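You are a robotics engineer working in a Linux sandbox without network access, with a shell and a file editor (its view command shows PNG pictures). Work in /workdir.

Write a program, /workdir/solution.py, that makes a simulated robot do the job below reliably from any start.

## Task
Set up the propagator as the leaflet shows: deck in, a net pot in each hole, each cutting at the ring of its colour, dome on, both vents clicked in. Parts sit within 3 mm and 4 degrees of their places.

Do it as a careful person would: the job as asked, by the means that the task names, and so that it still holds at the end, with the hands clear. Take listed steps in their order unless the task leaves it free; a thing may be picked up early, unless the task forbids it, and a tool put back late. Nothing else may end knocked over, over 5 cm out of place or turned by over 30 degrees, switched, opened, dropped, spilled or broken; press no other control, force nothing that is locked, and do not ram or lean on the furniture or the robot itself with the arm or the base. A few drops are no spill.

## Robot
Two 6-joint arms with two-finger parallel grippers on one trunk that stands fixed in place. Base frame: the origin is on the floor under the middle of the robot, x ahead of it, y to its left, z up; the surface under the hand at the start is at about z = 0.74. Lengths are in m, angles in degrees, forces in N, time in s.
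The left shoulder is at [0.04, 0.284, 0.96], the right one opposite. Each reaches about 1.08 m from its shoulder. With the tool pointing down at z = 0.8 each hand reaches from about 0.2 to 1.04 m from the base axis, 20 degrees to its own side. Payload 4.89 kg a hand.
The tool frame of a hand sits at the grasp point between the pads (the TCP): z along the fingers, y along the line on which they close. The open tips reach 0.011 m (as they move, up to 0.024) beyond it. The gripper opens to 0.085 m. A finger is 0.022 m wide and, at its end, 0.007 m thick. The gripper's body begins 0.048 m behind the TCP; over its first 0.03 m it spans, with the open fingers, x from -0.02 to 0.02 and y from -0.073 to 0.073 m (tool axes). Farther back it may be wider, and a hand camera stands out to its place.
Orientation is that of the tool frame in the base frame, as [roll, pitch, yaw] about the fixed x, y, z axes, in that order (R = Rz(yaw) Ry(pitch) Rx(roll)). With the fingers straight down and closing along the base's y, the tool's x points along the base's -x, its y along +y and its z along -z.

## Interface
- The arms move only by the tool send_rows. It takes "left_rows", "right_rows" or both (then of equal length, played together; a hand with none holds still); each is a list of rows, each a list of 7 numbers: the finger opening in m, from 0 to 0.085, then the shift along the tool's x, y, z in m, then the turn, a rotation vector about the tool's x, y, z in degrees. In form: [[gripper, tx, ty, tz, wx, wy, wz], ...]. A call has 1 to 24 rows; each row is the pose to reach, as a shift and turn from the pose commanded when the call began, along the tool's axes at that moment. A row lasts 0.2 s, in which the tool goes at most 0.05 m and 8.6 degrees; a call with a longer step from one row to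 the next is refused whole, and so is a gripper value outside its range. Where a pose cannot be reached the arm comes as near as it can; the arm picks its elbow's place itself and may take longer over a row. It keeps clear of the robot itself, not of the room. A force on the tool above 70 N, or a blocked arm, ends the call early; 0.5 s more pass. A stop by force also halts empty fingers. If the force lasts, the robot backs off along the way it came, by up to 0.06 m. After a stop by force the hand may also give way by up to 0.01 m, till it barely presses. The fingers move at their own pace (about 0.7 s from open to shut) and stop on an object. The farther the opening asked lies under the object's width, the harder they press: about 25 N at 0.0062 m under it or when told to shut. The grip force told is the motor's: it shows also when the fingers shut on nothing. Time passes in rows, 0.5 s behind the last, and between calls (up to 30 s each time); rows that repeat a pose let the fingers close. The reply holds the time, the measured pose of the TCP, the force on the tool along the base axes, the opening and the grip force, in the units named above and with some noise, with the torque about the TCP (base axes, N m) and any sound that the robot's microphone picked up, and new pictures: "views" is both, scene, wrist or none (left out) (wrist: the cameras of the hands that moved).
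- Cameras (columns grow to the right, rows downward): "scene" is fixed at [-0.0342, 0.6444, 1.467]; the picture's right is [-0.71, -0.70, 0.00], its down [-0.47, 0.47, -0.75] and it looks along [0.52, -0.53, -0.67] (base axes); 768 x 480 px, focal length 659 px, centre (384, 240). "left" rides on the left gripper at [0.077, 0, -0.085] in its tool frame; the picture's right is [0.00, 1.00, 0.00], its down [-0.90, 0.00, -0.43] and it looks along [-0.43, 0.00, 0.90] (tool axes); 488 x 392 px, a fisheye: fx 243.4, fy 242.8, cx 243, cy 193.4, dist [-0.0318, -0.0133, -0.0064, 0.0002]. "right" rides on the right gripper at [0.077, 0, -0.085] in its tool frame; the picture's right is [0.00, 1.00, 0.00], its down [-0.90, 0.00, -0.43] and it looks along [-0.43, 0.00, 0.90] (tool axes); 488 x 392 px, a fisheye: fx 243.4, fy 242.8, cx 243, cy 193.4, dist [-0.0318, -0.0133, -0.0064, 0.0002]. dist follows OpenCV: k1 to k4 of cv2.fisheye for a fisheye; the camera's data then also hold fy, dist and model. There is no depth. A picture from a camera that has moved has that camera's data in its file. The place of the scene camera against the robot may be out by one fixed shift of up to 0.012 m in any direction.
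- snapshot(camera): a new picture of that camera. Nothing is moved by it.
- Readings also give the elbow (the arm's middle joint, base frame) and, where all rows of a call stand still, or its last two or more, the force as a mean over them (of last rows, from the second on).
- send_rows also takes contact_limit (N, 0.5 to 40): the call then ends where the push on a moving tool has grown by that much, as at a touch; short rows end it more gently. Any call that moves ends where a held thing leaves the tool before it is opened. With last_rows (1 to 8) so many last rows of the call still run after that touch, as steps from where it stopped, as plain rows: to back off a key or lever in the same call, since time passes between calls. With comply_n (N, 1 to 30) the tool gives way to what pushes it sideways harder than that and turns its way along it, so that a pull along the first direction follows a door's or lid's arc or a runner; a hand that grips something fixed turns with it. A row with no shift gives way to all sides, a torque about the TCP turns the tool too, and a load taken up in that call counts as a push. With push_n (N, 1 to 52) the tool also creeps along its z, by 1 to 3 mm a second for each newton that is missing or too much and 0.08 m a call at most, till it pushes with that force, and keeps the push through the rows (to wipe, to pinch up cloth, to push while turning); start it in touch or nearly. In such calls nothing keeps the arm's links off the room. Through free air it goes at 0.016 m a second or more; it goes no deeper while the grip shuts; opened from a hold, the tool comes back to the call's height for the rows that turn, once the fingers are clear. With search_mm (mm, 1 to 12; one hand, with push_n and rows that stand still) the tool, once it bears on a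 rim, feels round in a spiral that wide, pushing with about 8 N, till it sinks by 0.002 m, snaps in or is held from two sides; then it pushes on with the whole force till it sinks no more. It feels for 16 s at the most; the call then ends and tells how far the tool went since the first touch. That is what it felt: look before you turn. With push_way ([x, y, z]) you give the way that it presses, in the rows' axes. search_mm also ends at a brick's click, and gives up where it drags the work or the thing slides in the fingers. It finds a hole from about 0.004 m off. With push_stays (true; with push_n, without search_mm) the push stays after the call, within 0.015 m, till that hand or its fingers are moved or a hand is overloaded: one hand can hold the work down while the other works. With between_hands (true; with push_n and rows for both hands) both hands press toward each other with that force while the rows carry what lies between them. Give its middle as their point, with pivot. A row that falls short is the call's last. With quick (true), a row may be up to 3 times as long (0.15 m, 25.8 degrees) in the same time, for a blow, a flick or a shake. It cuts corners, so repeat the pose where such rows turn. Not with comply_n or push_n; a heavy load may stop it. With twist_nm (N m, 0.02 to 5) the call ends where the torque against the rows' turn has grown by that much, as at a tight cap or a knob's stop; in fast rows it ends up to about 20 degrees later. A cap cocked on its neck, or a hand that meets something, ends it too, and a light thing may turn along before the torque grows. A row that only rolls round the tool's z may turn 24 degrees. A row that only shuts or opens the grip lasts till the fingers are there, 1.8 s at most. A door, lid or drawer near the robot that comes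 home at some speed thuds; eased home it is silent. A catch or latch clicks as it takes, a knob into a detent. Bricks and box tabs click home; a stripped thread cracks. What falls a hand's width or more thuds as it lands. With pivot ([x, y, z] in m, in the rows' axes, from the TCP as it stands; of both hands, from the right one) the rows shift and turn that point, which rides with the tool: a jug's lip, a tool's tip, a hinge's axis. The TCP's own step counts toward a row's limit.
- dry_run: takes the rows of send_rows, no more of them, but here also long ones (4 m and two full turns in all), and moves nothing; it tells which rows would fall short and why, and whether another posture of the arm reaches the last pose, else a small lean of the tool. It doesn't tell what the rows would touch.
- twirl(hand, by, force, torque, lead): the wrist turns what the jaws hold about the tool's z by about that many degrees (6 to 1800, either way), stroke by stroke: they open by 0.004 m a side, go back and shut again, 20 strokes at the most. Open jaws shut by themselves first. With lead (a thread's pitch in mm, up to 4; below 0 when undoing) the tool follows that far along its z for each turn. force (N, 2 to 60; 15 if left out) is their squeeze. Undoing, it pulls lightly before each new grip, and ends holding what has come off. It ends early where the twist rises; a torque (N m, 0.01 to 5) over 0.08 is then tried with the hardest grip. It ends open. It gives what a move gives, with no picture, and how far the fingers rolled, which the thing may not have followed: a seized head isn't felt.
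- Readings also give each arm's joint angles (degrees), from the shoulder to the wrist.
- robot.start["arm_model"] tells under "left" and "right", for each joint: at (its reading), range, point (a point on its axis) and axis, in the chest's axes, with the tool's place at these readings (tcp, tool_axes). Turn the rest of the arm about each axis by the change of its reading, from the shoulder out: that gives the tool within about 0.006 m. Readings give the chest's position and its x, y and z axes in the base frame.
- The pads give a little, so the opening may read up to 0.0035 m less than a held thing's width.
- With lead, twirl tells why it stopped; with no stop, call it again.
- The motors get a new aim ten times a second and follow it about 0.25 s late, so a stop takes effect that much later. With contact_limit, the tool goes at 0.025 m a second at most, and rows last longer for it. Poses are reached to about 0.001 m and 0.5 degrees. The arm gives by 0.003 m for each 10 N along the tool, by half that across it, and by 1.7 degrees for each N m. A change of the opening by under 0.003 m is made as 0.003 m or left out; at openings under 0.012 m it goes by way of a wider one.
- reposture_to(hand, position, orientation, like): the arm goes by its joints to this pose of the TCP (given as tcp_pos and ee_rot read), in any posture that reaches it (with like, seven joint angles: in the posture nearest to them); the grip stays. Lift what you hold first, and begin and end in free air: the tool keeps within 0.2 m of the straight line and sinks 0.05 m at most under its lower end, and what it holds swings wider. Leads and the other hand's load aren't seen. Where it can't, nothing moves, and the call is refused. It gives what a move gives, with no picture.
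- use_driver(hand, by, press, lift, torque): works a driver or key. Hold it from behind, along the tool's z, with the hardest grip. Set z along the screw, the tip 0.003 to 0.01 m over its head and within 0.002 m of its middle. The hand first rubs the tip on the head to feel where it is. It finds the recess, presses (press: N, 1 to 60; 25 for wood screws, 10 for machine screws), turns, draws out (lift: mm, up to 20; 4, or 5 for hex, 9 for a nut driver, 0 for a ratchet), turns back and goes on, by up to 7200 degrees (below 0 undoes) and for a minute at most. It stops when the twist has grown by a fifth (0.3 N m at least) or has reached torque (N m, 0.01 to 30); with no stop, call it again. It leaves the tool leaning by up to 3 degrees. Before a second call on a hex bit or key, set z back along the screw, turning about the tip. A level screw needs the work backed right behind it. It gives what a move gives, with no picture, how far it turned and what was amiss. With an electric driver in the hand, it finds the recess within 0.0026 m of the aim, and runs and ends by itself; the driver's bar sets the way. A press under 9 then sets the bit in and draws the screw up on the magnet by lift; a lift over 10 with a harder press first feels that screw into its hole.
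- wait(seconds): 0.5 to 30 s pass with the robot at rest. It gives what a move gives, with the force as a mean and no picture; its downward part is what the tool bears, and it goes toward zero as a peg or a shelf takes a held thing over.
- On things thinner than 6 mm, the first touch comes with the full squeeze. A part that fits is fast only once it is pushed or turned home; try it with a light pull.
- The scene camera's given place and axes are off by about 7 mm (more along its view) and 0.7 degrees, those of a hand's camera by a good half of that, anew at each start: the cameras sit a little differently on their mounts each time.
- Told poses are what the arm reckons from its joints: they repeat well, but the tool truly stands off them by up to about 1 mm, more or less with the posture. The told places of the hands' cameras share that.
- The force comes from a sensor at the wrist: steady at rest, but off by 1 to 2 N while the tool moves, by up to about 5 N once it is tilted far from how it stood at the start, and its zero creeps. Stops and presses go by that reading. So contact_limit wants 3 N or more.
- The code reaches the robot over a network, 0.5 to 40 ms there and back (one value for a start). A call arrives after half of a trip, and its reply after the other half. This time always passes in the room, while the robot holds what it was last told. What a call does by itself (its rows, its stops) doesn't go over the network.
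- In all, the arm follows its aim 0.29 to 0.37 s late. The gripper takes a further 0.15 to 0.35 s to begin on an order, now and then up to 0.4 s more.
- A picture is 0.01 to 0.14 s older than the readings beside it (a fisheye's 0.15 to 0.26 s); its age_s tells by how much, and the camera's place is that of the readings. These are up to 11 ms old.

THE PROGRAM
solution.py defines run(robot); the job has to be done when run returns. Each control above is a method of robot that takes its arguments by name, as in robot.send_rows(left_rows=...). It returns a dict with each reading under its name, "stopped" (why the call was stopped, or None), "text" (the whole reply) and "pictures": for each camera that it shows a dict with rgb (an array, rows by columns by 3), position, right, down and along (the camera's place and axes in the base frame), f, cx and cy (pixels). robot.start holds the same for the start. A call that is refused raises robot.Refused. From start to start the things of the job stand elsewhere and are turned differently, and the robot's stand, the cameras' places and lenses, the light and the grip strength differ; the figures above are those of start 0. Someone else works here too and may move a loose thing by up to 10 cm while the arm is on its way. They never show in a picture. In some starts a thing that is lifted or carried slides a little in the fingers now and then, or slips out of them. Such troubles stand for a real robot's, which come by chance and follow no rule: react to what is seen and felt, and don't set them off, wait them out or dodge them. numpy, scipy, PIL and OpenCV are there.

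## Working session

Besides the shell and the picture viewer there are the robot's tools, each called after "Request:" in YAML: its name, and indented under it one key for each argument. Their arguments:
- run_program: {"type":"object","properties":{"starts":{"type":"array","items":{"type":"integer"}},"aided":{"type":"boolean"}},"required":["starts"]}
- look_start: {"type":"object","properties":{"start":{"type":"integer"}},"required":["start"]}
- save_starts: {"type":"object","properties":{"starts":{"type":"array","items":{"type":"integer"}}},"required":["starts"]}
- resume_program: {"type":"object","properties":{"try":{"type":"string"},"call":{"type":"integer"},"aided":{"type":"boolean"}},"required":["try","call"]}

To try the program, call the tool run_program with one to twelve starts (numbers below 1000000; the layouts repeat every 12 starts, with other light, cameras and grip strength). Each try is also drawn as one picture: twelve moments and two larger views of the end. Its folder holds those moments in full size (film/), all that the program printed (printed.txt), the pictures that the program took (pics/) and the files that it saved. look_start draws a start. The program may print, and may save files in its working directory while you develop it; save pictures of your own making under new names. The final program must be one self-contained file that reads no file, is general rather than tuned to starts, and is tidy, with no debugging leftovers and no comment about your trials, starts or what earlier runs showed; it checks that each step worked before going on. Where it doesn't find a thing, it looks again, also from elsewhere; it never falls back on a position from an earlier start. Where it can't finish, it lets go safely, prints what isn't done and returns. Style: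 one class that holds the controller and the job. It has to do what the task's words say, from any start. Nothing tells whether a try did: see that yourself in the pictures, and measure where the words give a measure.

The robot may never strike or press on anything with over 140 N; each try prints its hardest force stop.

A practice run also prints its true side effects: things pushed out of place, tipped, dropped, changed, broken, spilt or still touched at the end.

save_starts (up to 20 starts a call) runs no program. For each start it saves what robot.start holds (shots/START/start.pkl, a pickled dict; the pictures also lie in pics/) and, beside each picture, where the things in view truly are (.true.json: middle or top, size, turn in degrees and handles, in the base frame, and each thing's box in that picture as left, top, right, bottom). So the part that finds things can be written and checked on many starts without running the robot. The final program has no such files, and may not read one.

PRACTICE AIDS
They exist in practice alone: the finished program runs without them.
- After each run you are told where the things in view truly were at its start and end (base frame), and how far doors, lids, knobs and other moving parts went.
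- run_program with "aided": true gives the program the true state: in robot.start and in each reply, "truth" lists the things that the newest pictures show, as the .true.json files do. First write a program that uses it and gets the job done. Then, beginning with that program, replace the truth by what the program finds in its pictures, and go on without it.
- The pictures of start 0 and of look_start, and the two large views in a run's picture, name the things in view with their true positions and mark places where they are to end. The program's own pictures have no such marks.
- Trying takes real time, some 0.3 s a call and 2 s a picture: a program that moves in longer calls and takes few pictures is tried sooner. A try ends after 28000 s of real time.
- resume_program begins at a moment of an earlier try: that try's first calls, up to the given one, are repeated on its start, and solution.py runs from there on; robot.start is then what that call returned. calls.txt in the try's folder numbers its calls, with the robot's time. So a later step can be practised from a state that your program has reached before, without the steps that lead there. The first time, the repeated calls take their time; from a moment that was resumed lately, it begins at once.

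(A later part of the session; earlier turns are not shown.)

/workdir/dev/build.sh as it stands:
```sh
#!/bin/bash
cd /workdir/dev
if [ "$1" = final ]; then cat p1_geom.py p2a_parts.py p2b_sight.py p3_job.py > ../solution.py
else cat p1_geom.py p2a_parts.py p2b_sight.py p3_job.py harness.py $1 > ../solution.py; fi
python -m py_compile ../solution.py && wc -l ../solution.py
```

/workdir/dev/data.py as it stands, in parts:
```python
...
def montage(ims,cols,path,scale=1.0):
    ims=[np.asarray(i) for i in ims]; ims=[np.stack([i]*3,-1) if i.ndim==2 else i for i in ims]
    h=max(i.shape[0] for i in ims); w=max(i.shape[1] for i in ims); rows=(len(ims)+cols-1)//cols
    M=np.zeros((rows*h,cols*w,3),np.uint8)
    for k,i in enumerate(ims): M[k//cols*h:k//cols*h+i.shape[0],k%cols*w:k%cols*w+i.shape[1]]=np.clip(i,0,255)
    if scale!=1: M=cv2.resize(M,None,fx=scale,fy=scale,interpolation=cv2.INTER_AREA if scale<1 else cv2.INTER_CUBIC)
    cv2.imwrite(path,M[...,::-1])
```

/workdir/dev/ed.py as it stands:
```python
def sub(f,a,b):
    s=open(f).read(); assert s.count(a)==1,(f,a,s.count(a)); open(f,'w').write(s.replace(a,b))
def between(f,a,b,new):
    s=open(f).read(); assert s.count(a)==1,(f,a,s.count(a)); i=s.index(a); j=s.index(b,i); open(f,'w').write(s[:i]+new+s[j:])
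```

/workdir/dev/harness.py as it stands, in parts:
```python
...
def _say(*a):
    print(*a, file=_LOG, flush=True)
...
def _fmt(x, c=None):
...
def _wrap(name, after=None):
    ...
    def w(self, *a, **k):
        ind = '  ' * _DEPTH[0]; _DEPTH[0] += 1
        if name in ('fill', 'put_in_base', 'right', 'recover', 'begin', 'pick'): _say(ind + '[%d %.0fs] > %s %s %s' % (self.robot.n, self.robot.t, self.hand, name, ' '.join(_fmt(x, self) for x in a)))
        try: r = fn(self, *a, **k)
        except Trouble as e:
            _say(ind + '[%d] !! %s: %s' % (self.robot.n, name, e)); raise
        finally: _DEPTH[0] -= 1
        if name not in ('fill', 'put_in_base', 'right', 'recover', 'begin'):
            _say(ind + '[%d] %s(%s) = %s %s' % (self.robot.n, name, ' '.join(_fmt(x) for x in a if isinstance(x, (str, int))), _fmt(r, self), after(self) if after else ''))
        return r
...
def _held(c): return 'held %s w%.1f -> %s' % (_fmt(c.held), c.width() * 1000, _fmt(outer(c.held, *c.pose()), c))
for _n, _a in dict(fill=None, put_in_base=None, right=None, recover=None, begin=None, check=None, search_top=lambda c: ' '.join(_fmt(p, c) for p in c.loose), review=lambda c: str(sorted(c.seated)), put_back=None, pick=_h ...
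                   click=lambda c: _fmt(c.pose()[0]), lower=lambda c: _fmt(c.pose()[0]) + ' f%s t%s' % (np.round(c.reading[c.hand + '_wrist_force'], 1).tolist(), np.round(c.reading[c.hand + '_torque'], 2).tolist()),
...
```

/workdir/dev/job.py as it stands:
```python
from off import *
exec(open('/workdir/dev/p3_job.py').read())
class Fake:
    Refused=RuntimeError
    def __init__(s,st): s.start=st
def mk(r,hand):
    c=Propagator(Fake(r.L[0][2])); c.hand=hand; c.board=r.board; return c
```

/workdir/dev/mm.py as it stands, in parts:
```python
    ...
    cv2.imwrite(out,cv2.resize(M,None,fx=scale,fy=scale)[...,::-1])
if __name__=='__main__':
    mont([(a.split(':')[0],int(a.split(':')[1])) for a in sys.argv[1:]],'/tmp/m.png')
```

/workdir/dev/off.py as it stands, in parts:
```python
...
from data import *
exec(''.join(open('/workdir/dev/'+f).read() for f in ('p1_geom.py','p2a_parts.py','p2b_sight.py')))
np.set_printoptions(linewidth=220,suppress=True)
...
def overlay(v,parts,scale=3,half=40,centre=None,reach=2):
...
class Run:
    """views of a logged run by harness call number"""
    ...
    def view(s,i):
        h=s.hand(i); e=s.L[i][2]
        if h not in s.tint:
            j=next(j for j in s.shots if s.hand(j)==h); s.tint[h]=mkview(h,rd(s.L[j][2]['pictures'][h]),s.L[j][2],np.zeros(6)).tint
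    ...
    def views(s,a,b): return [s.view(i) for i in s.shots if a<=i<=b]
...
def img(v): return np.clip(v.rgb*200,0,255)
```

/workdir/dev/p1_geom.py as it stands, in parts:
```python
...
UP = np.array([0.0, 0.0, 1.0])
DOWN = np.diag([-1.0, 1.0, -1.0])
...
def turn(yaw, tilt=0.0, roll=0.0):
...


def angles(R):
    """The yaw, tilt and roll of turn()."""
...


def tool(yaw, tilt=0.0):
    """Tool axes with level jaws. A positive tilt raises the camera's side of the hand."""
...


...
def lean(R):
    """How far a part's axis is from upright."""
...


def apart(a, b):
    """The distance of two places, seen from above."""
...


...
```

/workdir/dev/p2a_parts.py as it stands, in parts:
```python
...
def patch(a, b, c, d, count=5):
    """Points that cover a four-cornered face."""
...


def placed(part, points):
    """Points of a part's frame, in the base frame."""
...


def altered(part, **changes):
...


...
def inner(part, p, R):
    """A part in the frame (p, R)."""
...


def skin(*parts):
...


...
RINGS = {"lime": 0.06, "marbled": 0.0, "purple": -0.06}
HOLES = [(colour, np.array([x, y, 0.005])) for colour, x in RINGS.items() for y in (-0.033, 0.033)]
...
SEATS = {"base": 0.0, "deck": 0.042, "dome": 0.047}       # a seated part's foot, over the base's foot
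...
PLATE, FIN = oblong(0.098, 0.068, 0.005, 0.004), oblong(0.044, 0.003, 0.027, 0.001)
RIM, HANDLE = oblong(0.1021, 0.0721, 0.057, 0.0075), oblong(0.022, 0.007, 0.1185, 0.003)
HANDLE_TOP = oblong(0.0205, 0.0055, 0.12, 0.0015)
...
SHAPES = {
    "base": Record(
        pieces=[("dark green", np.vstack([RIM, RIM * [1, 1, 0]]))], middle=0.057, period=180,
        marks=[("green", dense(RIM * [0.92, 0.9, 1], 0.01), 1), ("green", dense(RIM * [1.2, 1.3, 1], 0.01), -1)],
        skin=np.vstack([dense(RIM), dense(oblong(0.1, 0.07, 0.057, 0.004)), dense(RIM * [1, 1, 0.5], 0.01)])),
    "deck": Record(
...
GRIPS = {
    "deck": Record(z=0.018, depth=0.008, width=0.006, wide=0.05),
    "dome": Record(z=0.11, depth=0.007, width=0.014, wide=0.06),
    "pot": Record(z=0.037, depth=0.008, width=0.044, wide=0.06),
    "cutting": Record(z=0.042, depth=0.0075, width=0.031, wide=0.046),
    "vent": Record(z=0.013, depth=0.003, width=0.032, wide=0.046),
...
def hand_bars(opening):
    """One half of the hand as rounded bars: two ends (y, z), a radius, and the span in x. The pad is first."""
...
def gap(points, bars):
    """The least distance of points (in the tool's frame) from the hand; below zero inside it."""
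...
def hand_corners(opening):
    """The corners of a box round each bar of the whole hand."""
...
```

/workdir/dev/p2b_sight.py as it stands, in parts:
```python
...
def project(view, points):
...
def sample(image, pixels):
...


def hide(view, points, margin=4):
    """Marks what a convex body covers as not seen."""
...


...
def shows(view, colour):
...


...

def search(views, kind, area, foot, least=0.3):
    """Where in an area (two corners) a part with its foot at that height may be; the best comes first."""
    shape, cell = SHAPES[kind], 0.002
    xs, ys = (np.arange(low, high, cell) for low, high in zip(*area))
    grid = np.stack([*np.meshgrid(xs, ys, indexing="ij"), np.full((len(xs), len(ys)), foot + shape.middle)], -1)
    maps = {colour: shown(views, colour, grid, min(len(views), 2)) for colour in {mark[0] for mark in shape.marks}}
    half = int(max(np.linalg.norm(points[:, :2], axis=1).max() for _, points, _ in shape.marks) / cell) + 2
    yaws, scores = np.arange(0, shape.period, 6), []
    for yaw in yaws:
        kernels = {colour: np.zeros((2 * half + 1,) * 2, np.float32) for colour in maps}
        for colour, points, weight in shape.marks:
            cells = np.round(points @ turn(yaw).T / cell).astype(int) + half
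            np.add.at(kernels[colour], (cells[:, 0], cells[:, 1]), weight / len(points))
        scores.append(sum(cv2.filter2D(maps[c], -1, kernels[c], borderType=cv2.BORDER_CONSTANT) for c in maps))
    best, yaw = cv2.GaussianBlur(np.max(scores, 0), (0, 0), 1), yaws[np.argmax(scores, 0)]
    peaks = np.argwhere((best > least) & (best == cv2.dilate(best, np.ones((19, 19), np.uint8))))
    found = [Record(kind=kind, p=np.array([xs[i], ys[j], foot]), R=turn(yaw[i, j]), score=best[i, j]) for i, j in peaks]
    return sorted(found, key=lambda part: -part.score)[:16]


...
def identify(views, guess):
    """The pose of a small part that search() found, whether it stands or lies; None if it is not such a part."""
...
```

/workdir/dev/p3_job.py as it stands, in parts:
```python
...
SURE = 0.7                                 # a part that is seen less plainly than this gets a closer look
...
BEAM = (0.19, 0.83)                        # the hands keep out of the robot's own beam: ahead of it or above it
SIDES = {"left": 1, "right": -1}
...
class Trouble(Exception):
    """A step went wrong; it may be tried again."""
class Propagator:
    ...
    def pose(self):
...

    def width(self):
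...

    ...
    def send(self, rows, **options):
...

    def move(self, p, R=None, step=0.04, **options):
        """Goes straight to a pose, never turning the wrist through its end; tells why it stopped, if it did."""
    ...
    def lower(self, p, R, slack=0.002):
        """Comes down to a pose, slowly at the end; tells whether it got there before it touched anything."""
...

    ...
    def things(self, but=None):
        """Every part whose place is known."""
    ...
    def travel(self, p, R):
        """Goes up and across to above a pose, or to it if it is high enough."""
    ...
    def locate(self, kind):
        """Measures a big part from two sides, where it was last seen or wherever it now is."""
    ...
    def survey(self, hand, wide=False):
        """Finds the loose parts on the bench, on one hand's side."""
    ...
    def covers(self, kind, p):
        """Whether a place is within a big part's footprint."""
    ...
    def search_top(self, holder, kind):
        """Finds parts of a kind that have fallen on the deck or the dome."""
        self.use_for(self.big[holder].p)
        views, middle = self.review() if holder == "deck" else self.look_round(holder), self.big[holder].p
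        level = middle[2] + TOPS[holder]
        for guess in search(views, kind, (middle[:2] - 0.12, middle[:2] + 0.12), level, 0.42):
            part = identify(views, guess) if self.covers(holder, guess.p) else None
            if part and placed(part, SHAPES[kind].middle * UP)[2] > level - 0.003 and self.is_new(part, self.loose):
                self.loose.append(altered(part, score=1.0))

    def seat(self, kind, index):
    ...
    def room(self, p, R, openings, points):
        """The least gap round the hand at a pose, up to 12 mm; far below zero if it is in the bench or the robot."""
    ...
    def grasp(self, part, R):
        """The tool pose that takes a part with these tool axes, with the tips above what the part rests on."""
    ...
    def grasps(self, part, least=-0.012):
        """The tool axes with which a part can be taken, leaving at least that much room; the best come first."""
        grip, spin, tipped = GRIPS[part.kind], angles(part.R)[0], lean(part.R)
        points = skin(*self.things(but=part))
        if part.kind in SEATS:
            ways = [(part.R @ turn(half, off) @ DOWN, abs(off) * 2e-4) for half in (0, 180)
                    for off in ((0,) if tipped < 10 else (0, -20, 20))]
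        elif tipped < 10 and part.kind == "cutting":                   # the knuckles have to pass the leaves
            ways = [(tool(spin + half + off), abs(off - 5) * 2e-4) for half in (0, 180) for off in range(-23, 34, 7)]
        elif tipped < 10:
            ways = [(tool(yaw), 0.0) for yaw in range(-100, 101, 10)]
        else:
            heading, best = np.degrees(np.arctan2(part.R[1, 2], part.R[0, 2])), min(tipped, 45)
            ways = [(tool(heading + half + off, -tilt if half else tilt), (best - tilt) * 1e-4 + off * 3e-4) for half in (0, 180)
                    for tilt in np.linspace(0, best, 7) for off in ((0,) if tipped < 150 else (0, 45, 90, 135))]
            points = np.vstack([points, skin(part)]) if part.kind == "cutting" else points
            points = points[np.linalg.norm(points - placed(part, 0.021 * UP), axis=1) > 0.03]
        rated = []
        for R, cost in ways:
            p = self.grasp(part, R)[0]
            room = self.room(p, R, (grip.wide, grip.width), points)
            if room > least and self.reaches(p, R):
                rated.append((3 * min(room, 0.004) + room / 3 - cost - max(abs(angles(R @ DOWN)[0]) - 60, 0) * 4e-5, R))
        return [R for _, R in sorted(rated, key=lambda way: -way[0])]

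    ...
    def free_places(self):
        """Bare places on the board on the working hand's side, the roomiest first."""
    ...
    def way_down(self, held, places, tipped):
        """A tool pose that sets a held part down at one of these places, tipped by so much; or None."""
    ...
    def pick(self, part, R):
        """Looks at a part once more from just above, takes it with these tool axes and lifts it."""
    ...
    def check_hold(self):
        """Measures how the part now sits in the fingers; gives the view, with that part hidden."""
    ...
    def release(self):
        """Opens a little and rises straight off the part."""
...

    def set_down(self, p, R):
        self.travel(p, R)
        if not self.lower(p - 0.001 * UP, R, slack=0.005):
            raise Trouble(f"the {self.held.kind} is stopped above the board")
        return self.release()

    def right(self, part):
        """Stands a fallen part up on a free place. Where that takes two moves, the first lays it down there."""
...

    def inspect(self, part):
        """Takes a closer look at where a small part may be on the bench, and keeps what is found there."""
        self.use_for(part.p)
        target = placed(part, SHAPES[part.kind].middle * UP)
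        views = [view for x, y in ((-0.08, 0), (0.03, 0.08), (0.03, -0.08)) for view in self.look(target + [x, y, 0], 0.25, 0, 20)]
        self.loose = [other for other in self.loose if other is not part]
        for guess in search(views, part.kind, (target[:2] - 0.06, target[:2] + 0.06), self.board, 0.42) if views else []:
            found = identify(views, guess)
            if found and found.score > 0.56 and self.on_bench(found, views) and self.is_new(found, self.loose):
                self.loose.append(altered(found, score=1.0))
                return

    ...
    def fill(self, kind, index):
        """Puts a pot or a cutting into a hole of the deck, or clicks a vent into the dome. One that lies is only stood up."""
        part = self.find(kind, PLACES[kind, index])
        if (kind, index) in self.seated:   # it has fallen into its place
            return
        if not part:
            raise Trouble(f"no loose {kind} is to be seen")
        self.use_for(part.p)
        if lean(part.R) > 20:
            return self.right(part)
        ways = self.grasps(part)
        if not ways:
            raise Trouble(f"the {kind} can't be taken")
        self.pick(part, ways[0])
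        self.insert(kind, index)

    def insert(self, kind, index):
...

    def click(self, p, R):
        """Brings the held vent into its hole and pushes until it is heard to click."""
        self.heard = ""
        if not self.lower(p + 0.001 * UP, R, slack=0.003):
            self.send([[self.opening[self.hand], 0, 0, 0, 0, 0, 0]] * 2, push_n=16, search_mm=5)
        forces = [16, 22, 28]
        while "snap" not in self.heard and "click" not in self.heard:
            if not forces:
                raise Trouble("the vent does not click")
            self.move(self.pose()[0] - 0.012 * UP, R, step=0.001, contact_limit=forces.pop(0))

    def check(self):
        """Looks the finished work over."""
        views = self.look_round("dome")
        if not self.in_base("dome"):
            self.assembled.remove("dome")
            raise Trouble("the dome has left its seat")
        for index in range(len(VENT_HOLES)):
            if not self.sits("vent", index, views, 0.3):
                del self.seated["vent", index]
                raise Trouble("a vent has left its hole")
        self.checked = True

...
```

```bash
cd /workdir/dev; cat > /tmp/c.py <<'E'
import sys; sys.path.insert(0,'/workdir/dev')
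from job import *
def crop(name,i,p,half=45,scale=3.5):
    r=Run(name); i=max(j for j in r.shots if j<=i); v=r.view(i); c=project(v,np.array(p)/1000)
    M=np.array([[scale,0,scale*(half-c[0])],[0,scale,scale*(half-c[1])]])
    im=cv2.warpAffine(img(v).astype(np.uint8),M,(int(2*half*scale),)*2,flags=cv2.INTER_CUBIC); cv2.putText(im,str(i),(5,20),0,.6,(255,255,0),2); return im
if __name__=='__main__':
    n='016_start50'
    montage([crop(n,539,[617,94,905]),crop(n,544,[617,94,905]),crop(n,550,[640,97,937]),crop(n,600,[612,99,905]),crop(n,605,[612,99,905]),crop(n,611,[638,96,937]),crop(n,625,[640,98,900]),crop(n,627,[640,98,900])],4,'/tmp/m.png')
E
cp /tmp/c.py cr.py; python cr.py
```

```text
(no output)
```

View /tmp/m.png

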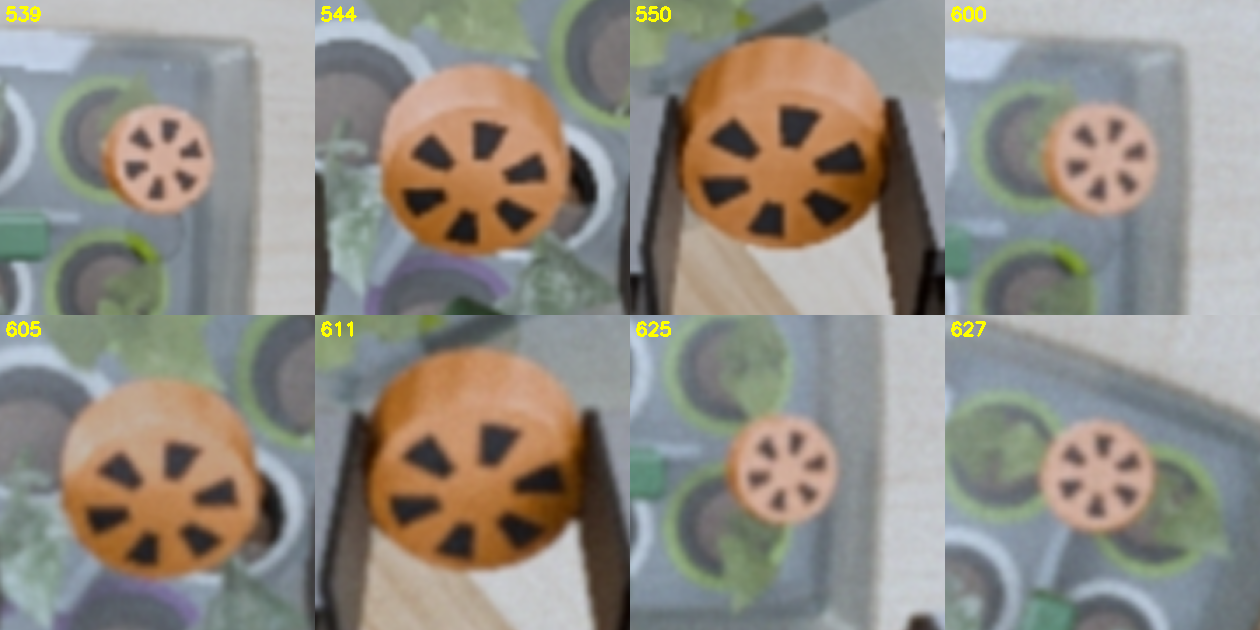

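```bash
cd /workdir/dev; cp p3_job.py p3_job_v3.py; cat > /tmp/e.py <<'E'
from ed import *
f='p3_job.py'
between(f,'    def room(self','    def grasp(self','''    def room(self, p, R, openings, points):
        """The least gap round the hand on its way down to a pose, up to 12 mm; -1 if it may not be there at all."""
        corners = hand_corners(openings[0])[4:].reshape(-1, 3) @ R.T + p
        floor = np.where(corners[:, 0] < BEAM[0], BEAM[1], self.board + 0.008)
        behind = corners[np.abs(corners[:, 1] - self.centre[1]) < 0.25] - [self.centre[0] + 0.13, 0, self.board]
        in_leaflet = lean(R @ DOWN) > 10 and (behind[:, 0] > 0.4 * behind[:, 2]).any()
        if (corners[:, 2] < floor).any() or in_leaflet:
            return -1.0
        local = (np.vstack([points - rise * UP for rise in (0, 0.015, 0.03, 0.05)]) - p) @ R
        local = local[(np.abs(local[:, :2]) < [0.115, 0.09]).all(1) & (local[:, 2] < 0.04)]
        spoilt = any(apart(p, q) < 0.015 and np.trace(R.T @ Q) > 2.85 for q, Q in self.blocked)
        return min([0.012] + [gap(local, hand_bars(opening)) for opening in openings]) - 0.015 * spoilt

''')
E
python /tmp/e.py; cat ed.py; cat > rooms.py <<'E'
import sys
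from job import *
def parse(line):
    out=[]
    for m in re.finditer(r'<(\w+) \[([^\]]*)\] y(\S+) l([\d.]+)',line):
        k=m[1]; kind='cutting' if k in RINGS else k
        out.append(Record(kind=kind,colour=k if k in RINGS else None,p=np.array(eval(m[2]))/1000,R=turn(float(m[3]),float(m[4])),score=1.0,yellow=0.6 if k=='lime' else .3))
    return out
def state(name):
    r=Run(name); T=open(r.dir+'/dbg.txt').read().split('\n')
    i=next(i for i,l in enumerate(T) if re.search(r'> \w+ (pick|right) <pot',l))
    j=max(k for k in range(i) if 'survey(' in T[k]); loose=[]
    for l in T[j+1:]:
        if not l.startswith('        <'): break
        loose+=parse(l)
    c=mk(r,'left'); c.reading=r.L[0][2]
    for l in T[:i]:
        for k in ('base','deck','dome'):
            if 'locate(%s) ='%k in l: c.big[k]=parse(l)[0]
    for p in loose:
        if p.kind=='dome': c.big.setdefault('dome',p)
    c.loose=[p for p in loose if p.kind!='dome']; c.centre=c.big['base'].p[:2]
    return c
if __name__=='__main__':
  for name in sys.argv[1:]:
    c=state(name); out=[]; t0=time.time()
    for kind,colour in [('pot',None)]*6+[('cutting',k) for k in RINGS for _ in (0,1)]+[('dome',0)]+[('vent',None)]*2:
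        if kind=='dome':
            c.big['dome']=altered(c.big['dome'],p=c.big['base'].p+SEATS['dome']*UP,R=c.big['base'].R); continue
        ps=[p for p in c.loose if p.kind==kind and p.colour==colour]
        if not ps: out.append('?'); continue
        part=min(ps,key=lambda p:(lean(p.R)>20,apart(p.p,c.big['base'].p)))
        c.hand='left' if part.p[1]>c.centre[1] else 'right'
        if lean(part.R)>20: out.append(kind[0]+':L')
        else:
            w=c.grasps(part); g=GRIPS[kind]
            out.append('%s:%s'%(kind[0],'none' if not w else '%.0f%s'%(1000*c.room(*c.grasp(part,w[0]),(g.wide,g.width),skin(*c.things(but=part))),'t' if lean(w[0]@DOWN)>5 else '')))
        c.loose=[p for p in c.loose if p is not part]
    print(name,int(name.split('start')[1])%12,' '.join(out),'%.1fs'%(time.time()-t0))
E
export OMP_NUM_THREADS=1 OPENBLAS_NUM_THREADS=1; ls ../runs | tail -32 | tr '\n' ' '; python rooms.py $(ls ../runs | grep '^01[456]_')
```

```text
def sub(f,a,b):
    s=open(f).read(); assert s.count(a)==1,(f,a,s.count(a)); open(f,'w').write(s.replace(a,b))
def between(f,a,b,new):
    s=open(f).read(); assert s.count(a)==1,(f,a,s.count(a)); i=s.index(a); j=s.index(b,i); open(f,'w').write(s[:i]+new+s[j:])
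010_start16 010_start17 010_start18 010_start19 010_start20 010_start21 010_start22 010_start23 011_start4 012_start4 013_start4 014_start24 014_start25 014_start26 014_start27 014_start29 014_start30 015_start28 015_start31 015_start32 015_start33 015_start34 015_start35 015_start37 015_start39 015_start42 016_start48 016_start49 016_start50 016_start51 016_start52 016_start53 014_start24 0 p:12 p:12 p:12 p:12 p:12 p:L c:12 c:12 c:12 c:8 c:12 c:12 v:12 v:12 0.5s
014_start25 1 p:12 p:12 p:12 p:12 p:12 p:12 c:12 c:L c:4 c:10 c:12 c:12 v:-3 v:12 0.5s
014_start26 2 p:12 p:12 p:12 p:12 p:12 p:12 c:12 c:L c:12 c:12 c:12 c:12 v:12 ? 0.5s
014_start27 3 p:12 p:12 p:12 p:12 p:12 p:L c:11 c:10 c:12 c:12 c:12 c:12 v:12 v:12 0.5sTraceback (most recent call last):
  File "/tmp/e.py", line 1, in <module>
    from ed import *
ModuleNotFoundError: No module named 'ed'
Traceback (most recent call last):
  File "/workdir/dev/rooms.py", line 29, in <module>
    c.big['dome']=altered(c.big['dome'],p=c.big['base'].p+SEATS['dome']*UP,R=c.big['base'].R); continue
                          ~~~~~^^^^^^^^
KeyError: 'dome'
```

```bash
cd /workdir/dev; export PYTHONPATH=/workdir/dev OMP_NUM_THREADS=1 OPENBLAS_NUM_THREADS=1; python /tmp/e.py; sed -i "s/c.big\['dome'\]=altered(c.big\['dome'\],p=/c.big['dome']=Record(kind='dome',p=/" rooms.py; python rooms.py $(ls ../runs | grep '^01[456]_') | sort -k2 -n
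```

```text
Traceback (most recent call last):
  File "/workdir/dev/rooms.py", line 2, in <module>
    from job import *
  File "/workdir/dev/job.py", line 1, in <module>
    from off import *
  File "/workdir/dev/off.py", line 3, in <module>
    from data import *
  File "/workdir/dev/data.py", line 1, in <module>
    import pickle, cv2, json, glob, os, numpy as np
ModuleNotFoundError: No module named 'cv2'
```

```bash
cd /workdir/dev; export OMP_NUM_THREADS=1 OPENBLAS_NUM_THREADS=1; grep -c 'rise \* UP for rise' p3_job.py; python rooms.py $(ls ../runs | grep '^01[456]_') | sort -k2 -n
```

```text
1
014_start24 0 p:12 p:12 p:12 p:12 p:12 p:L c:12 c:12 c:12 c:8 c:12 c:12 v:12 v:12 0.7s
016_start48 0 p:12 p:12 p:12 p:12 p:12 p:L c:12 c:12 c:12 c:12 c:12 c:12 v:10 v:12 0.7s
014_start25 1 p:12 p:12 p:12 p:12 p:12 p:12 c:12 c:L c:4 c:10 c:12 c:12 v:-5 v:12 0.7s
015_start37 1 p:12 p:12 p:12 p:12 p:12 p:12 c:12 c:L c:5 c:12 c:12 c:12 v:-5 v:12 0.8s
016_start49 1 p:12 p:12 p:12 p:12 p:12 p:12 c:12 c:L c:3 c:10 c:12 c:12 v:-5 v:12 0.7s
014_start26 2 p:12 p:12 p:12 p:12 p:12 p:12 c:12 c:L c:12 c:12 c:12 c:12 v:12 ? 0.6s
016_start50 2 p:12 p:12 p:12 p:12 p:12 p:12 c:12 c:L c:12 c:5 c:12 c:12 v:12 v:12 0.6s
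014_start27 3 p:12 p:12 p:12 p:12 p:12 p:L c:11 c:10 c:12 c:12 c:12 c:12 v:12 v:12 0.7s
015_start39 3 p:12 p:12 p:12 p:12 p:12 p:L c:12 c:9 c:12 c:12 c:12 c:12 v:12 v:12 0.7s
016_start51 3 p:12 p:12 p:12 p:12 p:12 p:L c:12 c:12 c:12 c:12 c:12 c:12 v:11 v:12 0.6s
015_start28 4 p:12 p:12 p:12 p:12 p:12 p:12 c:12 c:12 c:12 c:12 c:12 c:12 v:11 v:12 0.7s
016_start52 4 p:12 p:12 p:12 p:12 p:12 p:12 c:12 c:12 c:12 c:12 c:12 c:12 v:10 v:12 0.6s
014_start29 5 p:12 p:12 p:12 p:12 p:12 p:12 c:12 c:L c:12 c:12 c:12 c:12 v:6 v:12 0.7s
016_start53 5 p:12 p:12 p:12 p:12 p:12 p:12 c:L c:L c:12 c:12 c:12 c:12 v:4 v:12 0.6s
014_start30 6 p:12 p:12 p:12 p:12 p:12 p:L c:10 c:L c:12 c:12 c:12 c:12 v:12 v:12 0.6s
015_start42 6 p:12 p:12 p:12 p:12 p:12 p:L c:9 c:L c:12 c:12 c:12 c:12 v:12 v:12 0.6s
015_start31 7 p:12 p:12 p:12 p:12 p:12 p:12 c:9 c:L c:5 c:12 c:12 c:12 v:12 v:12 0.6s
015_start32 8 p:12 p:12 p:12 p:12 p:12 p:12 c:10 c:12 c:6 c:3 c:0 c:12 v:12 v:12 0.7s
015_start33 9 p:12 p:12 p:12 p:12 p:12 p:L c:12 c:12 c:12 c:12 c:12 c:12 v:12 v:12 0.7s
015_start34 10 p:12 p:12 p:12 p:12 p:L p:L c:12 c:12 c:10 c:3 c:12 c:12 v:12 v:12 0.6s
015_start35 11 p:12 p:12 p:12 p:12 p:12 p:12t c:12 c:L c:12 c:12 c:12 c:12 v:12 v:12 0.7s
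```

```bash
cd /workdir/dev; export OMP_NUM_THREADS=1 OPENBLAS_NUM_THREADS=1; cat > e.py <<'E'
from ed import *
f='p3_job.py'
sub(f,'''        elif tipped < 10:
            ways = [(tool(yaw), 0.0) for yaw in range(-100, 101, 10)]
''','''        elif tipped < 10:
            ways = [(tool(yaw, tilt), abs(tilt) * 2e-4) for yaw in range(-100, 101, 10) for tilt in (0, -20, 20)]
''')
between(f,'    def set_down(self','    def inspect(self','''    def set_down(self):
        """Sets the held part down on a free place: upright, or lying where the wrist can't bring it upright."""
        for _ in range(3):
            down = next(filter(None, (self.way_down(self.held, self.free_places(), tipped) for tipped in (0, 7, 82))), None)
            if not down:
                break
            self.travel(*down)
            if self.lower(down[0] - 0.001 * UP, down[1], slack=0.008):
                return self.release()
            self.blocked.append(down)
            self.check_hold()
        raise Trouble(f"there is no room to set the {self.held.kind} down")

    def make_ready(self, part):
        """Stands a part that lies or is hemmed in on a free place, or first moves a neighbour out of the way."""
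        places, touch = self.free_places(), placed(part, GRIPS[part.kind].z * UP)
        near = sorted((other for other in self.loose if other is not part and other.score > SURE and apart(other.p, touch) < 0.1),
                      key=lambda other: apart(other.p, touch))
        for chosen, least in [(part, 0.001), *((other, 0.001) for other in near), (part, -0.012)]:
            ways = self.grasps(chosen, least)[:6]
            for R, tipped in [(R, tipped) for tipped in (0, 82) for R in ways]:
                if self.way_down(inner(chosen, *self.grasp(chosen, R)), places, tipped):
                    self.pick(chosen, R)
                    self.travel(*self.pose())
                    self.check_hold()
                    return self.inspect(self.set_down())
        raise Trouble(f"the {part.kind} can't be taken")

''')
between(f,'''        if lean(part.R) > 20:
            return self.right(part)''','''        self.pick(part, ways[0])
        self.insert''','''        ways = [R for R in self.grasps(part, -0.002) if lean(R @ DOWN) < lean(part.R) + 1 < 21]
        if not ways:
            return self.make_ready(part)
''')
sub(f,'"""Puts a pot or a cutting into a hole of the deck, or clicks a vent into the dome. One that lies is only stood up."""',
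      '"""Puts a pot or a cutting into the deck, or a vent into the dome. One that is hard to take is only made ready."""')
between(f,'    def click(self','    def check(self','''    def click(self, p, R):
        """Brings the held vent into its hole, feeling for it if need be, and pushes until it is heard to click."""
        self.heard = ""
        entered = self.lower(p + 0.001 * UP, R, slack=0.003)
        for force, feel in ((16, not entered), (22, True), (28, False), (0, False)):
            if "snap" in self.heard or "click" in self.heard:
                return
            if feel:
                self.send([[self.opening[self.hand], 0, 0, 0, 0, 0, 0]] * 2, push_n=force, search_mm=5)
            elif force:
                self.move(self.pose()[0] - 0.012 * UP, R, step=0.001, contact_limit=force)
        raise Trouble("the vent does not click")

''')
sub(f,'''            part = identify(views, guess) if self.covers(holder, guess.p) else None
''','''            part = identify(views, guess) if self.covers(holder, guess.p) else None
            if part and (holder, kind) == ("deck", "pot") and veils(views, part, placed(self.big["deck"], BARE)) < 0.5:
                continue                   # it is the dark of the holes
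''')
sub('p2b_sight.py','def search(views','''def veils(views, part, points):
    """How plainly a part shows in front of those of some points that it ought to hide."""
    total = count = 0
    for view in views:
        behind, pixels = altered(view, seen=view.seen.copy()), project(view, points)
        hide(behind, skin(part), 1)
        weights = sample(view.seen - behind.seen, pixels)
        total += weights @ sample(shows(view, SHAPES[part.kind].pieces[0][0]), pixels)
        count += weights.sum()
    return total / max(count, 10 * len(views))


def search(views''')
sub('p2a_parts.py','RIM, HANDLE =','''BARE = np.array([point for point in patch(*PLATE[2::4], count=50) if min(apart(point, hole) for _, hole in HOLES) > 0.024])
RIM, HANDLE =''')
sub('harness.py',"if name in ('fill', 'put_in_base', 'right', 'recover', 'begin', 'pick')","if name in ('fill', 'put_in_base', 'make_ready', 'recover', 'begin', 'pick')")
sub('harness.py',"if name not in ('fill', 'put_in_base', 'right', 'recover', 'begin')","if name not in ('fill', 'put_in_base', 'make_ready', 'recover', 'begin')")
sub('harness.py',"put_in_base=None, right=None,","put_in_base=None, make_ready=None,")
sub('harness.py',"search_top=lambda c: ' '.join(_fmt(p, c) for p in c.loose)","search_top=lambda c: ' '.join(_fmt(p, c) for p in c.loose if p.p[2] > c.board + .02)")
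E
python e.py; cat > t.py <<'E'
from rooms import *
for name,a,b,deck in (('016_start51',233,238,([542.3,-10,791.5],89.9)),('016_start53',277,282,([633.2,-51.7,791.3],94.6)),('016_start51',283,288,([540.8,-9.2,791.4],90.4))):
    r=Run(name); V=r.views(a,b); d=Record(kind='deck',p=np.array(deck[0])/1000,R=turn(deck[1])); lvl=d.p[2]+.005
    for g in search(V,'pot',(d.p[:2]-.12,d.p[:2]+.12),lvl,.42):
        p=identify(V,g)
        if p: print(name,(p.p*1000).round(),round(lean(p.R)),round(p.score,2),'mid %.0f'%(1000*(placed(p,.023*UP)[2]-lvl)),'veil %.2f'%veils(V,p,placed(d,BARE)))
c=state('016_start49'); c.big['dome']=Record(kind='dome',p=c.big['base'].p+SEATS['dome']*UP,R=c.big['base'].R); c.loose=[p for p in c.loose if p.kind=='vent']
for h in SIDES:
  c.hand=h
  for v in c.loose:
    t0=time.time(); w=c.grasps(v,.001); print(h,v.p,[(angles(R@DOWN).round()[:2].tolist(),round(1000*c.room(*c.grasp(v,R),(.046,.032),skin(*c.things(but=v))))) for R in w[:4]],time.time()-t0)
E
python t.py
```

```text
016_start51 [511. -13. 761.] 6 0.99 mid -12 veil 0.00
016_start51 [510.  51. 761.] 0 0.94 mid -13 veil 0.00
016_start51 [555. -10. 826.] 147 0.68 mid 10 veil 0.72
016_start51 [575.  51. 761.] 1 0.92 mid -13 veil 0.00
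016_start51 [508. -67. 828.] 174 0.86 mid 9 veil 0.00
016_start53 [599. -55. 762.] 1 1.0 mid -11 veil 0.00
016_start53 [595.   6. 762.] 2 0.95 mid -11 veil 0.00
016_start53 [661.  11. 763.] 2 0.91 mid -11 veil 0.00
016_start51 [506.  -8. 760.] 3 1.0 mid -13 veil 0.00
016_start51 [507.  52. 761.] 1 0.95 mid -13 veil 0.00
016_start51 [554.  -3. 824.] 146 0.69 mid 9 veil 0.69
016_start51 [572.  54. 761.] 4 0.89 mid -13 veil 0.00
016_start51 [499. -71. 830.] 167 0.67 mid 11 veil 0.03
left [0.4262 0.1368 0.7493] [([-30.0, -20.0], 12), ([-20.0, -20.0], 12), ([-10.0, -20.0], 12), ([0.0, -20.0], 12)] 0.18749380111694336
left [0.3392 0.1001 0.7493] [([-60.0, -0.0], 12), ([-50.0, -0.0], 12), ([-40.0, -0.0], 12), ([-30.0, -0.0], 12)] 0.16943573951721191
right [0.4262 0.1368 0.7493] [([-30.0, -20.0], 12), ([-20.0, -20.0], 12), ([-10.0, -20.0], 12), ([0.0, -20.0], 12)] 0.19922351837158203
right [0.3392 0.1001 0.7493] [([-60.0, -0.0], 12), ([-50.0, -0.0], 12), ([-40.0, -0.0], 12), ([-30.0, -0.0], 12)] 0.15046262741088867
```

```bash
cd /workdir/dev; export OMP_NUM_THREADS=1 OPENBLAS_NUM_THREADS=1; cat > t.py <<'E'
from rooms import *
ims=[]
name,a,b,deck=('016_start51',233,238,([542.3,-10,791.5],89.9))
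r=Run(name); V=r.views(a,b); d=Record(kind='deck',p=np.array(deck[0])/1000,R=turn(deck[1])); lvl=d.p[2]+.005
ps=[identify(V,g) for g in search(V,'pot',(d.p[:2]-.12,d.p[:2]+.12),lvl,.42)]
p=[p for p in ps if p and 120<lean(p.R)<160][0]
for v in V: ims.append(overlay(v,[p],scale=3,half=60))
for v in V:
    w=altered(v,rgb=np.repeat(shows(v,'black')[...,None],3,2)); ims.append(overlay(w,[p],scale=3,half=60))
montage(ims,3,'/tmp/m.png')
E
python t.py
```

```text
(no output)
```

View /tmp/m.png

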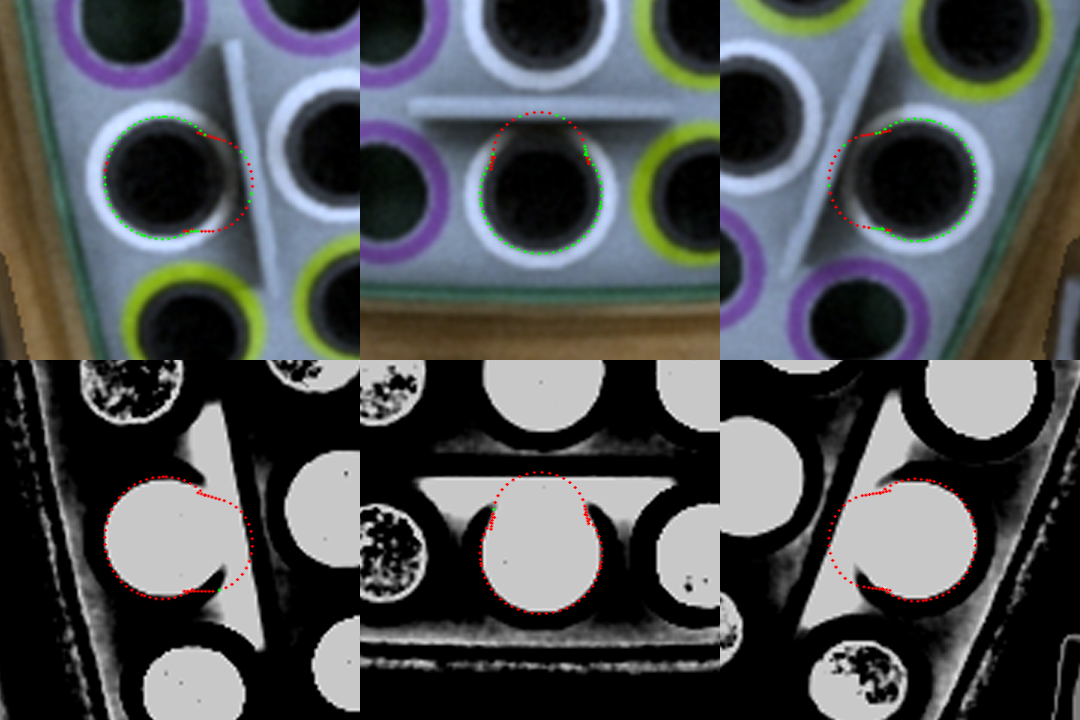

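```bash
cd /workdir/dev; export OMP_NUM_THREADS=1 OPENBLAS_NUM_THREADS=1; cat > e.py <<'E'
from ed import *
between('p2a_parts.py','BARE = ','RIM, HANDLE =','''BARE = np.array([point for point in patch(*PLATE[2::4] * [0.95, 0.93, 1], count=50)     # off the holes and the fin's shadow
                 if min(apart(point, hole) for _, hole in HOLES) > 0.024 and (np.abs(point[:2]) > [0.055, 0.022]).any()])
''')
E
python e.py; cat > sabotage.py <<'E'

def PRESET(c):
    rng = np.random.default_rng(int(abs(c.robot.start['left_tcp_pos'][0] * 1e4 + c.robot.start['right_tcp_pos'][1] * 1e7)))
    pick = lambda n, k: sorted(rng.choice(n, k, replace=False).tolist())
    plan = {'deck': [0] if rng.random() < .3 else [], 'pot': pick(7, 2), 'cutting': pick(7, 2),
            'dome': [0] if rng.random() < .4 else [], 'vent': pick(2, 1)}
    _say('PLAN', plan); count = Counter(); send = c.send; st = dict(left=None)
    def arm(name):
        fn = getattr(c, name)
        def w(*a):
            k = c.held.kind; st['left'] = rng.uniform(.5, 7) if count[k] in plan[k] else None; count[k] += 1
            try: return fn(*a)
            finally: st['left'] = None
        setattr(c, name, w)
    arm('insert'); arm('lower_into_base')
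    def s(rows, **o):
        rows = np.array(rows, float)
        if st['left'] is not None and c.held:
            steps = np.linalg.norm(np.diff(np.vstack([np.zeros(3), rows[:, 1:4]]), axis=0), axis=1)
            ends = np.cumsum(np.maximum(.2, steps / .025 if 'contact_limit' in o else 0 * steps))
            if ends[-1] + .5 > st['left'] and 'views' not in o:
                k = min(int(np.searchsorted(ends, st['left'])), len(rows) - 1); st['left'] = None
                if 'contact_limit' in o: rows = rows[:k + 1] * [1, .5, .5, .5, 1, 1, 1]
                rows[max(k - 2, 0):, 0] = c.width() + .02; send(rows[:k + 1], **o); c.robot.wait(seconds=1)
                _say('[%d] DROPPED %s at' % (c.robot.n, c.held.kind), np.round(c.pose()[0], 3))
                if 'contact_limit' in o: raise Trouble('the held thing left the tool (practice)')
                return 'the held thing left the tool (practice)'
            st['left'] -= ends[-1] + .5
        return send(rows, **o)
    c.send = s
E
cat > t.py <<'E'
from rooms import *
for name,a,b,deck in (('016_start51',233,238,([542.3,-10,791.5],89.9)),('016_start51',283,288,([540.8,-9.2,791.4],90.4))):
    r=Run(name); V=r.views(a,b); d=Record(kind='deck',p=np.array(deck[0])/1000,R=turn(deck[1])); lvl=d.p[2]+.005
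    for g in search(V,'pot',(d.p[:2]-.12,d.p[:2]+.12),lvl,.42):
        p=identify(V,g)
        if p and lean(p.R)>20: print(name,(p.p*1000).round(),round(lean(p.R)),round(p.score,2),'veil %.2f'%veils(V,p,placed(d,BARE)))
print(BARE.shape,BARE.min(0),BARE.max(0))
E
python t.py; grep -n 'self.right\|set_down' p3_job.py; ./build.sh sabotage.py
```

```text
016_start51 [555. -10. 826.] 147 0.68 veil 0.00
016_start51 [508. -67. 828.] 174 0.86 veil 0.00
016_start51 [554.  -3. 824.] 146 0.69 veil 0.00
016_start51 [499. -71. 830.] 167 0.67 veil 0.01
(1000, 3) [-0.0925909  -0.06274161  0.005     ] [0.0925909  0.06274161 0.005     ]
551:    def set_down(self):
576:                    return self.inspect(self.set_down())
1475 ../solution.py
```

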